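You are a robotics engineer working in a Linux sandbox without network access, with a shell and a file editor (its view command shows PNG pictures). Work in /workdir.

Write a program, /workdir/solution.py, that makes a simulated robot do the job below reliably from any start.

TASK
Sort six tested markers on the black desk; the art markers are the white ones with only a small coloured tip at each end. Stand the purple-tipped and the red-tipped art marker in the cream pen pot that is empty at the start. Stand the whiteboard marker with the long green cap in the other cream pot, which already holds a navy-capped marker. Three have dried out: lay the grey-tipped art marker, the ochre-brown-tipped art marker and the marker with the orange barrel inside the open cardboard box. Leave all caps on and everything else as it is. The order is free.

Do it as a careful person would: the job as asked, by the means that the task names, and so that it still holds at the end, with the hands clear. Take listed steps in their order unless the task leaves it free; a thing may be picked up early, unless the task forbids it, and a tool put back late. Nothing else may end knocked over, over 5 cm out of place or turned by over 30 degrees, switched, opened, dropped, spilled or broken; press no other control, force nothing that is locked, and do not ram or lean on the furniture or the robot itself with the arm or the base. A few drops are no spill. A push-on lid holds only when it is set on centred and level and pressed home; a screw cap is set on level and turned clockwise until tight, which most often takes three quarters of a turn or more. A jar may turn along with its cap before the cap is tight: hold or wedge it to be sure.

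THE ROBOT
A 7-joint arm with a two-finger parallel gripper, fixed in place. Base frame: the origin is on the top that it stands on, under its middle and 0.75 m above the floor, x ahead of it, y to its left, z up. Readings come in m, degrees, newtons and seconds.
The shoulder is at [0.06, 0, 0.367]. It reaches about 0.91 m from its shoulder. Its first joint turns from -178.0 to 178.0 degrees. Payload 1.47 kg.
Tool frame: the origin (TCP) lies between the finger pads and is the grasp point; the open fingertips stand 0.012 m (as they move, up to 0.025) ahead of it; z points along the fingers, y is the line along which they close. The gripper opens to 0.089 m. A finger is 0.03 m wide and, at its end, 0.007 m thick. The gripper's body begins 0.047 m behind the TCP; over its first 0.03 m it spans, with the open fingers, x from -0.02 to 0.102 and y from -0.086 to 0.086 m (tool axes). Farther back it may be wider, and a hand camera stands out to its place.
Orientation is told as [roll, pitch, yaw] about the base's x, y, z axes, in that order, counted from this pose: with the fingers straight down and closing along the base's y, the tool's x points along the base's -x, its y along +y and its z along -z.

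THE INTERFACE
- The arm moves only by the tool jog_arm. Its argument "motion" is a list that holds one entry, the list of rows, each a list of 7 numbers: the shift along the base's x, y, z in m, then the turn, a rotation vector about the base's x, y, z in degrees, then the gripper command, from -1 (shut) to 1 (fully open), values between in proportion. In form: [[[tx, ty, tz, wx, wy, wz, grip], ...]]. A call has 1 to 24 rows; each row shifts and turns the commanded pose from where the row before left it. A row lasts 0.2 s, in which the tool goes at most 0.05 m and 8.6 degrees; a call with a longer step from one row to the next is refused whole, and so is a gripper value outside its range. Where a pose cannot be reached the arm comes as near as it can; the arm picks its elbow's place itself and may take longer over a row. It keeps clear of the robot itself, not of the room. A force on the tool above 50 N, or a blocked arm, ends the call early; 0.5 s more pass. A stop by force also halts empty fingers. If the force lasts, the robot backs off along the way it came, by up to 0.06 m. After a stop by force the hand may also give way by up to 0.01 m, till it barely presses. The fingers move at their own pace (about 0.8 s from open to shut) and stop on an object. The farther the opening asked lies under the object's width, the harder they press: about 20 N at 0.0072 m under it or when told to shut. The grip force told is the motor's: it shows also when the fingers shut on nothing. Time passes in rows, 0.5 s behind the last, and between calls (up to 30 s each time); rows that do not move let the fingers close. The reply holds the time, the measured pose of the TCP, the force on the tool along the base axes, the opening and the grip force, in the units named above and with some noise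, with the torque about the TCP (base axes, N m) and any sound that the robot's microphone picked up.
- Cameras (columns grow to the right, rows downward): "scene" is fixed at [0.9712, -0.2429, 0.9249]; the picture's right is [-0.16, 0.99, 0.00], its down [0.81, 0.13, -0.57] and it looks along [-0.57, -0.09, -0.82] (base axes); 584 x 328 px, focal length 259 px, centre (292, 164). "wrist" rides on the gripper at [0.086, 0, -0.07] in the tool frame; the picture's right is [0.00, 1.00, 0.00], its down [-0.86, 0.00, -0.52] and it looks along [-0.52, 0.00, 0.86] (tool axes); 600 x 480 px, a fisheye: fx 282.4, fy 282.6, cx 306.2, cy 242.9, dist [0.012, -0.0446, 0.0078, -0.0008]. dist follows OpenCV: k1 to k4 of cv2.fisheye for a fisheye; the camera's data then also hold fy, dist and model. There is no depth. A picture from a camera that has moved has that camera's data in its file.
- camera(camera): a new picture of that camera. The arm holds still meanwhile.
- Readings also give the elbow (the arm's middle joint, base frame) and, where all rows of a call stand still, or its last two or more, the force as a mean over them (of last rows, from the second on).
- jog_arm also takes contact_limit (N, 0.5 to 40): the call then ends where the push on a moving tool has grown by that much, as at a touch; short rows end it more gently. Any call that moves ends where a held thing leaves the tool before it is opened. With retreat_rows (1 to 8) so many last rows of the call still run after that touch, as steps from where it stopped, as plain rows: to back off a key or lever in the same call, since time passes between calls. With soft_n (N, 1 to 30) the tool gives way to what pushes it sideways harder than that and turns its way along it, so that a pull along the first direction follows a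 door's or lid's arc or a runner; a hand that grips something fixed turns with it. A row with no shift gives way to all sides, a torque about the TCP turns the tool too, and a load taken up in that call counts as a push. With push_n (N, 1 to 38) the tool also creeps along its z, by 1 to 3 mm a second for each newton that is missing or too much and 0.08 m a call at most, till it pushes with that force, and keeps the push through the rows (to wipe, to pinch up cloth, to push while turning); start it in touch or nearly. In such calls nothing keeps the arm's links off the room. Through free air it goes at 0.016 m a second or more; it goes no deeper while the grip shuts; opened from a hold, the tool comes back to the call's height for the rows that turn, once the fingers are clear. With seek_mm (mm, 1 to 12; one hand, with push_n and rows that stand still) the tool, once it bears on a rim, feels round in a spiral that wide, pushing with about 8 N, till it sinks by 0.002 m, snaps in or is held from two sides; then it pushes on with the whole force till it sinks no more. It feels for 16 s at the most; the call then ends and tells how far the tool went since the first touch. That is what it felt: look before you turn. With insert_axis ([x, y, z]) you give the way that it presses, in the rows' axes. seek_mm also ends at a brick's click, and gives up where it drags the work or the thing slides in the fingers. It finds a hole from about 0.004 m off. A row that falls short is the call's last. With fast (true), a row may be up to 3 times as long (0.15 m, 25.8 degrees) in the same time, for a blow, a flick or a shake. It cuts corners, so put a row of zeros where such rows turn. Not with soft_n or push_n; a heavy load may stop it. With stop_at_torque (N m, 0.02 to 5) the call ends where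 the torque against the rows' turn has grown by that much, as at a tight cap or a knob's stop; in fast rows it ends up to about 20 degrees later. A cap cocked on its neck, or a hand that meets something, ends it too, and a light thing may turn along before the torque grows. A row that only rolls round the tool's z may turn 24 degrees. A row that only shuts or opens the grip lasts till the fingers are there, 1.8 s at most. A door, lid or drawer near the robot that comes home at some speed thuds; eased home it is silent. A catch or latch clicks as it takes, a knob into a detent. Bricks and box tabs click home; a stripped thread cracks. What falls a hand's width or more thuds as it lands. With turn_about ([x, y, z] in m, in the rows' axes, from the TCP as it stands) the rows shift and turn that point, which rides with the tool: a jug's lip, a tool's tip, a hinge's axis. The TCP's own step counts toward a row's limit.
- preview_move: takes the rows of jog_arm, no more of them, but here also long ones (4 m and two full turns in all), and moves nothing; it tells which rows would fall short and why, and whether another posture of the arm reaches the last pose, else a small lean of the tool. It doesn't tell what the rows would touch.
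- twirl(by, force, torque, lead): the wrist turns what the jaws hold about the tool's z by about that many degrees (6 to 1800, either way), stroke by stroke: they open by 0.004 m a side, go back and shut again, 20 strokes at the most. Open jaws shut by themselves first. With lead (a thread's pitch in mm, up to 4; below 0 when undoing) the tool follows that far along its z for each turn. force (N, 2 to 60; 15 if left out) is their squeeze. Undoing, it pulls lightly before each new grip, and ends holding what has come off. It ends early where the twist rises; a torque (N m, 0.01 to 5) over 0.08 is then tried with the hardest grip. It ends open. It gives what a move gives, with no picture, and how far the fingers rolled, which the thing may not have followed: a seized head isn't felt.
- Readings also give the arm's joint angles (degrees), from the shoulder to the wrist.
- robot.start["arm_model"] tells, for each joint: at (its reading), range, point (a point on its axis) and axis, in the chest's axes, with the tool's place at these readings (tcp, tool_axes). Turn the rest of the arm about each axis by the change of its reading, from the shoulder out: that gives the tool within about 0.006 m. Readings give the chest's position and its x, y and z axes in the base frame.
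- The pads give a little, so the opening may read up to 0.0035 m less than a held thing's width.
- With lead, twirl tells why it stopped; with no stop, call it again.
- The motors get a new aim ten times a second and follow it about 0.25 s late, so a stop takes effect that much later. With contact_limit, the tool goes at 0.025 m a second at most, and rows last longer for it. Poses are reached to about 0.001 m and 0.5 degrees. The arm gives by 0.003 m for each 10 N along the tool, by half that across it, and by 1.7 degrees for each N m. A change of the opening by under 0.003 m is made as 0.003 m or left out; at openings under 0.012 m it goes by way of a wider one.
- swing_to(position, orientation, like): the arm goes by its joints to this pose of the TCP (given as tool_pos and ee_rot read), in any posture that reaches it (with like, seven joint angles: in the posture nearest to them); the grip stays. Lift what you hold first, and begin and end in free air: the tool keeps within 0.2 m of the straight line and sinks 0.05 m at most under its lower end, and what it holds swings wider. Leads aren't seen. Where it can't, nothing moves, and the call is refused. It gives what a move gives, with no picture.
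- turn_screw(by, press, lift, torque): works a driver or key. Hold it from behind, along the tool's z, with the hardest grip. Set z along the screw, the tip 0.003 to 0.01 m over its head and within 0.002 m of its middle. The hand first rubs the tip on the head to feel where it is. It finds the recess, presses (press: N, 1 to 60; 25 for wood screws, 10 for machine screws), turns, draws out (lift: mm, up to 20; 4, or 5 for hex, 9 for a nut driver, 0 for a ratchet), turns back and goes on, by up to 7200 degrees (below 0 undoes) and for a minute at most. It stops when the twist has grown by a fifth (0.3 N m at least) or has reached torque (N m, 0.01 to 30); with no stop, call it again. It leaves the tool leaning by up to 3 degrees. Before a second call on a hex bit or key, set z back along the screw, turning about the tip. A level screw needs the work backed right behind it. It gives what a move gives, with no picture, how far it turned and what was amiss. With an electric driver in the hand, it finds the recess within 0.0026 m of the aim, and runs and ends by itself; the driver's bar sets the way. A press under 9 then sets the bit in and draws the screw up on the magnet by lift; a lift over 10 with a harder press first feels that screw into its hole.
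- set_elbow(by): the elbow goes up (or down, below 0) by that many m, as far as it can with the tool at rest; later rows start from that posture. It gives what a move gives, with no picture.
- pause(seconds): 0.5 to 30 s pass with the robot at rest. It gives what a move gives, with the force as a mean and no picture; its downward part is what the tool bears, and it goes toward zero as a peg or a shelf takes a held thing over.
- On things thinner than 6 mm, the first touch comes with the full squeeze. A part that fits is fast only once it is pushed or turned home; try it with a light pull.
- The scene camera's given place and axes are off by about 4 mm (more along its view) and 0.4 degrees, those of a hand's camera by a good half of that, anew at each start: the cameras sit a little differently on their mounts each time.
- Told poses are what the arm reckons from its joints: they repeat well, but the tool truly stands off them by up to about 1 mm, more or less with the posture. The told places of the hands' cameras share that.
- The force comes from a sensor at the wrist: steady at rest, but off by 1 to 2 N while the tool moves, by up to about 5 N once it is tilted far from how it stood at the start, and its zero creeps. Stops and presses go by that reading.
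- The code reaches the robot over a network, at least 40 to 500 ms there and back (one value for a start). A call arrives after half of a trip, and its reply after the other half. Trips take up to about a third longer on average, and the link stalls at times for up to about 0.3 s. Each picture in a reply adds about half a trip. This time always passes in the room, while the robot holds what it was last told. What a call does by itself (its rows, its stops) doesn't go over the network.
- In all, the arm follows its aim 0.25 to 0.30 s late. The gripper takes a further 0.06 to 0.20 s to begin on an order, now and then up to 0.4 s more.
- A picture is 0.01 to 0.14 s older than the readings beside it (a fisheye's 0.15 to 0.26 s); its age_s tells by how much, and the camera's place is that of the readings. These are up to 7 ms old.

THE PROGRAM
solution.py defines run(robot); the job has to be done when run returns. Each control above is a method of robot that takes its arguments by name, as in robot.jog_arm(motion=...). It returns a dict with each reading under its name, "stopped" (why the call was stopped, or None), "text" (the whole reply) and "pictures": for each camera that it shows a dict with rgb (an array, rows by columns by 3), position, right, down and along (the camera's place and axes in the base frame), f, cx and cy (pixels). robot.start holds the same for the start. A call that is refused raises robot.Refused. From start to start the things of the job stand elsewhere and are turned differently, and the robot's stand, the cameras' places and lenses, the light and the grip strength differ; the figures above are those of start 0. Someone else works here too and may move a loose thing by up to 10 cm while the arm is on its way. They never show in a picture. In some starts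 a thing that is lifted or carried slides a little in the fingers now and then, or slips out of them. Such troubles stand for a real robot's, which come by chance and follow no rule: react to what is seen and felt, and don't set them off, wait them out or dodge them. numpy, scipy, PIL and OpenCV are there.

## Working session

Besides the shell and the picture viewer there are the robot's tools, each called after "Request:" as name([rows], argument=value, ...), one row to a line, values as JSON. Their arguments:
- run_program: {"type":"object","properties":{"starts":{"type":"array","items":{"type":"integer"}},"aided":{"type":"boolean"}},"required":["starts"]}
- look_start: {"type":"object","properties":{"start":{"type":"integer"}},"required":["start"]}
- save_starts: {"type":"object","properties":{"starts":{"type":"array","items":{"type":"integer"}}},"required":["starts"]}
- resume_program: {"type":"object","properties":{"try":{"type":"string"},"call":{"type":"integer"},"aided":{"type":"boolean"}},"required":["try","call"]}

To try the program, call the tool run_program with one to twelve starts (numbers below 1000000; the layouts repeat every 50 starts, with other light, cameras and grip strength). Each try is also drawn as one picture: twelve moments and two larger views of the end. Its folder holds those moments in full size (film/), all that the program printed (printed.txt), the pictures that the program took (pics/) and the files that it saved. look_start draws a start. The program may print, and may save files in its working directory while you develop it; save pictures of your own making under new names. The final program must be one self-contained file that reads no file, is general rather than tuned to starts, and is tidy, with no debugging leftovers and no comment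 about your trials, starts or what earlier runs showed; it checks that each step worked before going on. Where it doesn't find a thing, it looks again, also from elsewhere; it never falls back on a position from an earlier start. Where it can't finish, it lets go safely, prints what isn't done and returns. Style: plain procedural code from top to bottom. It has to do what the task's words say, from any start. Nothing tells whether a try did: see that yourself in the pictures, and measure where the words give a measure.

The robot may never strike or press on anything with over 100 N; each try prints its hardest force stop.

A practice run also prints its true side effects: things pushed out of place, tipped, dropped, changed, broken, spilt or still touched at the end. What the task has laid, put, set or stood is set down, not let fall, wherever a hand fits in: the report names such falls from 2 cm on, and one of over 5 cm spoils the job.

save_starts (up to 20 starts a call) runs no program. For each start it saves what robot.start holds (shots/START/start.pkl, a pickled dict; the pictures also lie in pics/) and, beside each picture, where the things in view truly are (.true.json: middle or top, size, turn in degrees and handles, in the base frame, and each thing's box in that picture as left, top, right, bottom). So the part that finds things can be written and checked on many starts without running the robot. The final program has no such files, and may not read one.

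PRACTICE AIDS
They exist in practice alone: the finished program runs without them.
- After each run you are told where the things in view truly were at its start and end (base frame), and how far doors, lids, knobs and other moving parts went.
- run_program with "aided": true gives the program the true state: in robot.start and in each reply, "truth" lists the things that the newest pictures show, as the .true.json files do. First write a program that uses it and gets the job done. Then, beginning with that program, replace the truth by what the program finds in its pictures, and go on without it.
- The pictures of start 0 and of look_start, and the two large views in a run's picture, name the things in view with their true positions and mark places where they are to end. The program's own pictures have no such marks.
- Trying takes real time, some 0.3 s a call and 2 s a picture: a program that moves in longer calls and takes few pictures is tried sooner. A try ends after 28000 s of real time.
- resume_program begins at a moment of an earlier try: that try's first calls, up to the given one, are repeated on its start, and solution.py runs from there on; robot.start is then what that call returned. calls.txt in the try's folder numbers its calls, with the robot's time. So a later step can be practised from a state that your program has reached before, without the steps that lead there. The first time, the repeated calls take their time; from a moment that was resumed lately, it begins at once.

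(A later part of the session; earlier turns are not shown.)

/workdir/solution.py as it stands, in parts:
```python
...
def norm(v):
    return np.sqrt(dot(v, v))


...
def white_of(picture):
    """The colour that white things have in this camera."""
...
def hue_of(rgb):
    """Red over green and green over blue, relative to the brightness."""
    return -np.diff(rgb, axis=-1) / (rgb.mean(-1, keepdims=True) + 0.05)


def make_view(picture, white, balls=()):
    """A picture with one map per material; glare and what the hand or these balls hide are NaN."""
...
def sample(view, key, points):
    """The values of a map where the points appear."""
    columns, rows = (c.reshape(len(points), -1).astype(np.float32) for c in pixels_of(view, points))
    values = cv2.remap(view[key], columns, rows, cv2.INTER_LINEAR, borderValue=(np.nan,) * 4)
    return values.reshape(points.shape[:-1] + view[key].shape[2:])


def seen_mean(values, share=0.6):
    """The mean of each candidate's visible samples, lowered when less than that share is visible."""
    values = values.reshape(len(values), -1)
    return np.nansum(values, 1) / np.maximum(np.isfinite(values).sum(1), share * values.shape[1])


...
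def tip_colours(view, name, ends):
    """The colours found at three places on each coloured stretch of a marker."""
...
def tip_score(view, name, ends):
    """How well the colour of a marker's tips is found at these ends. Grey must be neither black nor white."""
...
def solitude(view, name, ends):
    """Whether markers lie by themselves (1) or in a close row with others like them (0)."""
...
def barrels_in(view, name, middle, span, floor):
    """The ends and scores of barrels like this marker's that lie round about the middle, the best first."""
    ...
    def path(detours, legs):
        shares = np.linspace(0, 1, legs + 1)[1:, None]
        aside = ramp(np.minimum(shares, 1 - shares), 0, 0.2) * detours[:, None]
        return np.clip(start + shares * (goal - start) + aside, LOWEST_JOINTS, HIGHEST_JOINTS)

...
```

```bash
cd /workdir; sed -n 974,1366p solution.py
```

```text
def picture_of(job, camera):
    take_reading(job, job['robot'].pause(seconds=0.5))
    return job['robot'].camera(camera=camera)['pictures'][camera]


def view_past_hand(job, picture):
    """A view of a wrist picture that leaves out what the fingers and a held marker hide."""
    centres, radii = arm_balls(present_joints(job)[None], job['reading']['gripper_width'])
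    balls = [(centre, radius) for centre, radius in zip(centres[0], radii) if radius < 0.015]
    if job['held']:
        balls += [(centre, 0.009) for centre in np.linspace(*carried(*tool_pose(job), job['in hand']), 30)]
    return make_view(picture, job['white'], balls)


def look_at(job, target, distance, attempt=0, like=None):
    """A wrist picture of a target, from another side on each further attempt."""
    if not job['held']:
        open_to(job, WIDE_OPEN)
    slant = 0.35 * min(attempt, 1) * level(2.4 * attempt)
    travel(job, *plan_look(job, target, distance, slant, present_joints(job) if like is None else like))
    return picture_of(job, 'wrist')


# ---------------------------------------------------------------- keeping track of things

def contents_of(job, goal):
    return [name for name in job['inside'] if job['inside'][name] == goal]


def update_fence(job):
    job['fence'] = fence_round([SHOULDER] + [middle_of(place) for place in job['world'].values()])


def containers_in(job, view, goal, middle, span):
    """Good fits of a pot or of the box with their scores, the best first, leaving out the other pot."""
    others = [job['world'][pot] for pot in POTS if pot != goal and pot in job['world']]
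    fits = boxes_in(view, middle, span) if goal == 'box' else pots_in(view, middle, span)
    return [(place, score) for place, score in fits
            if score > 0.35 and all(norm(place[:2] - other) > 0.085 for other in others)]


def has_stayed(job, view, goal):
    """Whether a view shows a pot or the box where it was last found."""
    before = job['world'][goal]
    return any(norm(place[:2] - before[:2]) < 0.012 and norm(np.sin(place[2:] - before[2:])) < 0.1
               for place, _ in containers_in(job, view, goal, before, 0.06))


def note_container(job, view, goal, least=0.0):
    """Find a pot or the box near where it was last seen, with at least this score. What is in it moves along."""
    world = job['world']
    places = [place for place, score in containers_in(job, view, goal, world[goal], 0.14) if score > least]
    if not places:
        return False
    place = places[0] if goal == 'box' else min(places, key=lambda place: norm(place - world[goal]))
    turn = np.eye(3)
    if goal == 'box':
        place[2] -= np.pi * np.round((place[2] - world[goal][2]) / np.pi)
        turn = Rotation.from_rotvec((place[2] - world[goal][2]) * UP).as_matrix()
    for name in contents_of(job, goal):
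        world[name] = carried(middle_of(place), turn, world[name] - middle_of(world[goal]))
    world[goal] = place
    return True


def note_marker(job, view, name, middle, span, least, moved=np.inf):
    """Find a marker that lies round about the middle, with at least this score and not moved any farther."""
    floor = floor_under(name, job['world'][name]) if name in job['loose'] else DESK
    ends, score = marker_in(view, name, middle, span, floor, job['world']['box'])
    before = job['world'].get(name, ends)
    if score < least or norm(middle_of(ends) - middle_of(before)) > moved:
        return False
    if name != 'green' and dot(ends[1] - ends[0], before[1] - before[0]) < 0:
        ends = turned_round(name, ends)
    job['world'][name] = ends
    job['loose'].add(name)
    return True


def note_markers(job, view, names, middle, span, least):
    """Look for these markers in a view and follow any other that shows well. Returns those not found."""
    for name in job['loose'] - set(names):
        note_marker(job, view, name, middle, span, 0.7, 0.13)
    return [name for name in names if not note_marker(job, view, name, middle, span, least)]


def note_held(job, picture):
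    """Follow the held marker if it has slid or turned in the fingers."""
    job['in hand'] = held_in(make_view(picture, job['white']), job['held'], *tool_pose(job), job['in hand'])


def note_cap(job, picture):
    """Tell at which end the held orange marker has its black cap, which hardly shows against the desk."""
    in_front = cap_in_front(make_view(picture, job['white']), carried(*tool_pose(job), job['in hand']))
    if in_front is not None and in_front != (job['in hand'][1, 0] > job['in hand'][0, 0]):
        job['in hand'] = turned_round('orange', job['in hand'])
    return in_front is not None


def note_contents(job, view, goal, names):
    """Find those of these markers that stand in a pot or lie flat in the box."""
    world, seen = job['world'], {}
    if goal in POTS:
        fits = {name: standing_in(view, name, world[goal]) for name in names}
        seen = {name: ends for name, (ends, score) in fits.items() if score > 0.55}
    else:
        for barrel in {MARKERS[name]['barrel'] for name in names}:
            alike = [name for name in names if MARKERS[name]['barrel'] == barrel]
            found = boxed_in(view, alike[0], world[goal])
            gaps = [[norm(middle_of(ends) - middle_of(world[name])) for ends in found] for name in alike]
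            seen.update({alike[row]: found[column] for row, column in zip(*linear_sum_assignment(gaps))})
    world.update(seen)
    job['inside'].update(dict.fromkeys(seen, goal))


def look_into(job, goal, attempt, like=None, newcomers=()):
    """A picture of a pot or the box from above, in which it has been found; else None."""
    for _ in range(2):
        before = middle_of(job['world'][goal])
        target = before + (0.1 if goal in POTS else 0.02) * UP
        picture = look_at(job, target, 0.3 if job['held'] else 0.24, attempt, like)
        if job['held']:
            note_held(job, picture)
        view = view_past_hand(job, picture)
        if not note_container(job, view, goal):
            return None
        if norm(middle_of(job['world'][goal]) - before) < 0.03:
            break
    note_contents(job, view, goal, [*contents_of(job, goal), *newcomers])
    return picture


def check_inside(job, name, goal):
    """Look into a pot or the box, from other sides if need be. True if the marker is in it."""
    return any(look_into(job, goal, attempt, newcomers=[name]) and name in job['inside'] for attempt in range(3))


def guess_containers(job, goals, refuted):
    """Place these containers where the scene camera or the wrist camera now shows them best."""
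    scene, wrist = picture_of(job, 'scene'), picture_of(job, 'wrist')
    views = make_view(scene, white_of(scene)), view_past_hand(job, wrist)
    for goal in goals:
        job['world'].pop(goal, None)
    for goal in goals:
        fits = [(place, score) for view in views for place, score in containers_in(job, view, goal, SHOULDER, 1.0)
                if all(norm(middle_of(place) - wrong) > 0.05 for wrong in refuted)]
        if fits:
            job['world'][goal] = max(fits, key=lambda fit: fit[1])[0]
    update_fence(job)


def find_containers(job):
    """Find the box and the two pots, each confirmed from above, and tell which pot holds the navy marker."""
    world, unsure, refuted, navy = job['world'], list(CONTAINERS), [], {}
    guess_containers(job, unsure, refuted)
    for setback in range(6):
        for goal in [goal for goal in unsure if goal in world]:
            picture = look_into(job, goal, 0) or look_into(job, goal, 1)
            if not picture:
                refuted.append(middle_of(world[goal]))
                continue
            unsure.remove(goal)
            if goal in POTS:
                navy[goal] = standing_in(view_past_hand(job, picture), 'navy', world[goal])
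        if not unsure:
            break
        look_at(job, middle_of(SHOULDER) + 0.45 * level(0.7 * (setback % 3 - 1)), 0.45, setback)
        guess_containers(job, unsure, refuted)
    if unsure:
        return False
    if navy['empty pot'][1] > navy['navy pot'][1]:
        world['empty pot'], world['navy pot'] = world['navy pot'], world['empty pot']
    world['navy'], score = max(navy.values(), key=lambda fit: fit[1])
    if score > 0.55:
        job['inside']['navy'] = 'navy pot'
    return score > 0.55 or check_inside(job, 'navy', 'navy pot')


def find_markers(job, names, places):
    """Look at one place after the other until these markers are found. True if they all are."""
    for attempt, place in enumerate(places):
        view = without_paper(view_past_hand(job, look_at(job, place, 0.36, attempt)))
        names = note_markers(job, view, names, place, 0.3, max(0.66 - 0.04 * attempt, 0.52))
        if not names:
            return True
    return False


def survey_places(job):
    """Places at which to look for markers: between the empty pot and the box, and where others have lain."""
    world = job['world']
    pot, box = middle_of(world['empty pot']), middle_of(world['box'])
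    for share in (0.4, 0.15, 0.6, 0.3, 0.85):
        yield pot + share * (box - pot)
        known = [world[name] for name in job['loose']] + list(job['picked at'].values())
        if known:
            yield np.mean([middle_of(place) for place in known], 0)


def find_nearby(job, name):
    """Look from several sides at where a marker was last. It may lie flat, or rest on a rim or on another marker."""
    place = middle_of(job['world'][name])
    views = [without_paper(view_past_hand(job, look_at(job, place, 0.32, attempt))) for attempt in range(4)]
    for view in views:
        note_markers(job, view, [name], place, 0.3, 0.62)
    fits = [propped_in(views[first:] + views[:first], name, place) for first in range(2)]
    ends, score = max(fits, key=lambda fit: fit[1])
    if score > 0.5 and ends[:, 2].max() > 0.016 and not in_box(name, ends, job['world']['box']):
        job['world'][name] = ends
        job['loose'].add(name)
    return name in job['loose']


def find_again(job, name):
    """Search for a marker round where it was last, then in its container, then all over the desk."""
    job['loose'].discard(name)
    if name in job['world'] and (find_nearby(job, name) or check_inside(job, name, GOALS[name])):
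        return True
    return find_markers(job, [name], survey_places(job))


# ---------------------------------------------------------------- the steps of the job

def hover_over(job, name, position, axes):
    """Go to a pose above a marker and see it and its neighbours from there. True if it still lies as it did."""
    before = job['world'][name]
    open_to(job, PICK_OPENING)
    if not travel(job, position, axes):
        return False
    view = without_paper(view_past_hand(job, picture_of(job, 'wrist')))
    for goal in CONTAINERS:
        if norm(middle_of(job['world'][goal]) - middle_of(before)) < 0.27 and not has_stayed(job, view, goal):
            note_container(job, view, goal, 0.5)
    missing = note_markers(job, view, [name], middle_of(before), 0.14, max(0.62 - 0.04 * job['setbacks'][name], 0.5))
    return not missing and norm(job['world'][name] - before).max() < 0.015


def rake_in(job, name):
    """Draw a marker that is too far off for a grip toward the robot with the fingertips. True if it was tried."""
    (tilt, gap, pull), cost = plan_rake(job, name)
    (position,), (axes,), outward = rake_pose(name, job['world'][name], tilt, -gap)
    if cost > FEASIBLE or not hover_over(job, name, position + 0.04 * UP - 0.1 * axes[:, 2], axes):
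        return False
    ends = job['world'][name]
    stages = (1, -gap, 0.035), (1, -gap, 0), (0.7, 0.03, 0), (0.45, 0.015 + pull / 2, 0), (0.2, pull, 0)
    for share, drawn, height in stages:
        (position,), (axes,), _ = rake_pose(name, ends, share * tilt, drawn)
        move(job, position + height * UP, axes, contact_limit=12 if drawn > 0 else 4)
        if job['reading']['stopped'] and drawn > 0:
            break
    position, axes = tool_pose(job)
    move(job, position + PICK_LIFT * UP, axes)
    job['world'][name] = ends - pull * outward
    return True


def pick_up(job, name, way, grip):
    """Take a marker with this grip and lift it. True if it is in the fingers."""
    ends = job['world'][name]
    (position,), (axes,) = grip_pose(name, ends[::way], grip[None])
    planned = grip_cost(job, name, GOALS[name], ends[::way], grip[None])
    if not hover_over(job, name, position + PICK_LIFT * UP, axes):
        return False
    ends = job['world'][name]
    if grip_cost(job, name, GOALS[name], ends[::way], grip[None]) > planned + FEASIBLE / 2:
        return False
    (position,), (axes,) = grip_pose(name, ends[::way], grip[None])
    if move(job, position + 0.04 * UP, axes, contact_limit=4):
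        move(job, position - 0.0035 * UP, axes, contact_limit=3)
        move(job, tool_pose(job)[0] + 0.001 * UP, axes)
    if has_reached(job, position, axes) and shut_on(job, name):
        job['loose'].discard(name)
        job['picked at'].setdefault(name, np.append(middle_of(ends)[:2], np.arctan2(*(ends[1] - ends[0])[1::-1])))
    else:
        open_to(job, job['opening'])
    move(job, position + PICK_LIFT * UP, axes)
    return bool(job['held'])


def resting_pose(job, goal, settings):
    return [part[0] for part in rest_pose(job, job['held'], goal, job['in hand'][None], settings[None])]


def still_in_line(job, goal, settings, planned, goal_in_view):
    """Look at the held marker, and at its goal if that is in view. True if the planned pose needs little correction."""
    picture = picture_of(job, 'wrist')
    if not job['held']:
        return False
    note_held(job, picture)
    if goal_in_view and not has_stayed(job, view_past_hand(job, picture), goal):
        return False
    position, axes, _ = resting_pose(job, goal, settings)
    return norm(position - planned[0]) < 0.02 and np.abs(axes - planned[1]).max() < 0.15


def lower_onto(job, goal, settings):
    """Bring the held marker down to a goal in checked stages and let go. True if it was let go there."""
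    name = job['held']
    planned = position, axes, rise = resting_pose(job, goal, settings)
    if not travel(job, position + rise, axes) or not still_in_line(job, goal, settings, planned, False):
        return False
    position, axes, rise = resting_pose(job, goal, settings)
    ready = (move(job, position + 0.68 * rise, axes, contact_limit=3)
             and still_in_line(job, goal, settings, planned, goal != 'desk'))
    if ready:
        position, axes, rise = resting_pose(job, goal, settings)
        by_touch = 0.0 if goal in POTS else settings[3] + 0.001
        if move(job, position + 0.64 * rise, axes, contact_limit=3):
            move(job, position - by_touch * UP, axes, contact_limit=3)
        ready = bool(job['held']) and tool_pose(job)[0][2] < position[2] + max(0.018 - by_touch, 0.005)
    if ready:
        job['world'][name] = carried(*tool_pose(job), job['in hand'])
        open_to(job, release_opening(name))
    move(job, position + rise, axes)
    return ready


def put_down(job, goal):
    """Set the held marker down in a pot or in the box. True if it was let go there."""
    name = job['held']
    settings, cap_known = plan_rest(job, name, goal)[0], False
    for attempt in range(5):
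        if not job['held']:
            break
        position, axes, rise = resting_pose(job, goal, settings)
        picture = look_into(job, goal, attempt, joints_for((position + rise)[None], axes[None])[0][0])
        if not picture or not job['held']:
            continue
        cap_known = name != 'orange' or note_cap(job, picture) or cap_known or attempt > 2
        settings, cost = plan_rest(job, name, goal)
        if cost > FEASIBLE + 6:
            break
        if cap_known and lower_onto(job, goal, settings):
            return True
    return False


def put_back(job):
    """Lay the held marker down where it was first taken from, or failing that on what is under the hand."""
    for _ in range(3):
        if job['held']:
            lower_onto(job, 'desk', plan_rest(job, job['held'], 'desk')[0])
    if job['held']:
        position, axes = tool_pose(job)
        move(job, position * [1, 1, 0], axes, contact_limit=3)
        open_to(job, PICK_OPENING)
        move(job, position, axes)


def sort_marker(job, name):
    """Take a marker from the desk to its goal, after drawing it nearer if need be. True if it is then seen there."""
    goal, world, setbacks = GOALS[name], job['world'], job['setbacks'][name]
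    way, grip, cost = plan_grip(job, name, goal)
    if cost > FEASIBLE / (1 + setbacks) and norm((middle_of(world[name]) - SHOULDER)[:2]) > 0.72 and rake_in(job, name):
        if not find_markers(job, [name], [middle_of(world[name])] * 2):
            return False
        way, grip, cost = plan_grip(job, name, goal)
    if cost > FEASIBLE + 5 * setbacks or not pick_up(job, name, way, grip):
        return False
    if put_down(job, goal):
        return check_inside(job, name, goal)
    put_back(job)
    return False


def next_marker(job):
    """The marker to sort next: the nearest, but the orange one first and any that gave trouble last."""
    def rank(name):
        distance = norm(middle_of(job['world'][name]) - SHOULDER) if name in job['loose'] else np.inf
        return job['setbacks'][name] // 2, name != 'orange', distance

    left = [name for name in GOALS if name not in job['inside'] and job['setbacks'][name] < 7]
    return min(left, key=rank, default=None)


def run(robot):
    """Find everything, sort the markers one by one, lift the hand clear and report what is left undone."""
    job = {'robot': robot, 'reading': robot.start, 'white': white_of(robot.start['pictures']['wrist']),
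           'world': {}, 'loose': set(), 'inside': {}, 'picked at': {}, 'setbacks': dict.fromkeys(GOALS, 0),
           'held': None, 'opening': WIDE_OPEN}
    if find_containers(job):
        find_markers(job, GOALS, survey_places(job))
        update_fence(job)
        while name := next_marker(job):
            if name not in job['loose'] or not sort_marker(job, name):
                job['setbacks'][name] += 1 if find_again(job, name) else 3
    position, axes = tool_pose(job)
    move(job, position + 0.08 * UP, axes)
    for name in GOALS:
        if name not in job['inside']:
            print(f'Not done: the {name} marker was not seen in the {GOALS[name]}.')
```

```bash
cd /workdir; cat > dev/grey1028.py <<'E'
import sys, json, numpy as np, cv2
sys.path.insert(0,'.')
import solution as S
def load(p):
    c=json.load(open(p[:-4]+'.json'))
    for k in ('position','right','down','along'): c[k]=np.array(c[k])
    c['rgb']=cv2.imread(p)[...,::-1].copy(); return c
d='runs/023_start1028/pics/'
for w in ('000','004','009','018','026'):
    print(w, S.white_of(load(d+w+'_wrist.png')))
for k,mid in (('235',(0.89,0.03)),('246',(0.735,0.03)),('251',(0.735,0.03)),('256',(0.735,0.03)),('259',(0.735,0.03)),('262',(0.735,0.03)),('265',(0.735,0.03)),('269',(0.735,0.03))):
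    p=load(d+k+'_wrist.png')
    v=S.make_view(p,S.white_of(load(d+'004_wrist.png')))
    e,s=S.barrels_in(v,'grey',np.array([*mid,0]),0.13,S.DESK)
    t=S.tip_score(v,'grey',e); so=S.solitude(v,'grey',e)
    i=(s*t*so).argmax()
    col=S.tip_colours(v,'grey',e[:1])
    barrel=S.seen_mean(S.sample(v,'light',np.linspace(e[:1,0],e[:1,1],12,axis=1)[:,1:-1]),0.3)
    print(k,'best barrel %.2f tip %.2f sol %.2f | best total %.2f'%(s[0],t[0],so[0],(s*t*so)[i]), e[0].round(4).tolist())
    print('    barrel',barrel.round(2),'shades',(col.mean(-1)/barrel).round(2).tolist(),'hue',S.norm(S.hue_of(col)).round(2).tolist())
E
python dev/grey1028.py; sed -n 200,235p runs/023_start1028/calls.txt
```

```text
000 [144.66206897 153.04827586 158.28965517]
004 [133.68421053 141.05263158 145.26315789]
009 [118.26589595 124.71676301 129.01734104]
018 [147.68443497 156.6652452  163.65031983]
026 [135.74311927 144.66055046 151.59633028]
235 best barrel 0.79 tip 1.00 sol 1.00 | best total 0.79 [[0.8865, -0.0448, 0.0073], [0.8849, 0.1061, 0.0073]]
    barrel [1.12] shades [[[0.52, 0.52, 0.67], [0.6, 0.37, 0.35]]] hue [[[0.029999999329447746, 0.03999999910593033, 0.019999999552965164], [0.019999999552965164, 0.05000000074505806, 0.05000000074505806]]]
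246 best barrel 0.81 tip 1.00 sol 1.00 | best total 0.81 [[0.7376, -0.0455, 0.0073], [0.7356, 0.1054, 0.0073]]
    barrel [1.05] shades [[[0.5, 0.52, 0.67], [0.65, 0.45, 0.42]]] hue [[[0.029999999329447746, 0.029999999329447746, 0.009999999776482582], [0.019999999552965164, 0.03999999910593033, 0.05000000074505806]]]
251 best barrel 0.76 tip 0.76 sol 1.00 | best total 0.58 [[0.7389, -0.0476, 0.0073], [0.7363, 0.1033, 0.0073]]
    barrel [1.05] shades [[[0.62, 0.98, 1.07], [0.44, 0.43, 0.42]]] hue [[[0.019999999552965164, 0.019999999552965164, 0.019999999552965164], [0.03999999910593033, 0.03999999910593033, 0.029999999329447746]]]
256 best barrel 0.81 tip 1.00 sol 1.00 | best total 0.81 [[0.7385, -0.0476, 0.0073], [0.7365, 0.1034, 0.0073]]
    barrel [1.06] shades [[[0.5, 0.5, 0.64], [0.64, 0.44, 0.41]]] hue [[[0.03999999910593033, 0.03999999910593033, 0.019999999552965164], [0.019999999552965164, 0.03999999910593033, 0.03999999910593033]]]
259 best barrel 0.78 tip 1.00 sol 1.00 | best total 0.78 [[0.7388, -0.0473, 0.0073], [0.7361, 0.1036, 0.0073]]
    barrel [1.04] shades [[[0.55, 0.59, 0.6], [0.87, 0.61, 0.44]]] hue [[[0.029999999329447746, 0.029999999329447746, 0.029999999329447746], [0.019999999552965164, 0.019999999552965164, 0.03999999910593033]]]
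262 best barrel 0.80 tip 1.00 sol 1.00 | best total 0.80 [[0.7382, -0.0471, 0.0073], [0.7363, 0.1039, 0.0073]]
    barrel [1.1] shades [[[0.57, 0.75, 1.01], [0.45, 0.43, 0.39]]] hue [[[0.019999999552965164, 0.009999999776482582, 0.019999999552965164], [0.03999999910593033, 0.03999999910593033, 0.05000000074505806]]]
265 best barrel 0.81 tip 1.00 sol 1.00 | best total 0.81 [[0.7365, 0.1028, 0.0073], [0.7393, -0.0482, 0.0073]]
    barrel [0.91] shades [[[0.38, 0.45, 0.68], [0.66, 0.62, 0.58]]] hue [[[0.05000000074505806, 0.03999999910593033, 0.019999999552965164], [0.029999999329447746, 0.029999999329447746, 0.019999999552965164]]]
269 best barrel 0.78 tip 1.00 sol 1.00 | best total 0.78 [[0.739, -0.0497, 0.0073], [0.7367, 0.1013, 0.0073]]
    barrel [1.09] shades [[[0.51, 0.53, 0.8], [0.83, 0.51, 0.44]]] hue [[[0.029999999329447746, 0.03999999910593033, 0.009999999776482582], [0.019999999552965164, 0.029999999329447746, 0.05000000074505806]]]
200 391.7 s jog_arm
201 396.1 s jog_arm
202 398.0 s jog_arm
203 399.5 s jog_arm
204 401.0 s swing_to
205 402.1 s pause
206 402.2 s camera
207 406.0 s jog_arm
208 407.9 s swing_to
209 409.8 s swing_to
210 411.0 s pause
211 411.1 s camera
212 412.8 s jog_arm
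213 413.9 s swing_to
214 415.0 s pause
215 415.1 s camera
216 417.0 s swing_to
217 418.1 s pause
218 418.3 s camera
219 419.9 s swing_to
220 421.0 s pause
221 421.1 s camera
222 423.3 s swing_to
223 424.4 s pause
224 424.6 s camera
225 431.1 s jog_arm
226 432.8 s swing_to
227 433.9 s pause
228 434.1 s camera
229 439.8 s jog_arm
230 443.5 s jog_arm
231 444.6 s jog_arm
232 445.8 s jog_arm
233 447.7 s jog_arm
234 451.5 s swing_to
235 454.0 s swing_to
```

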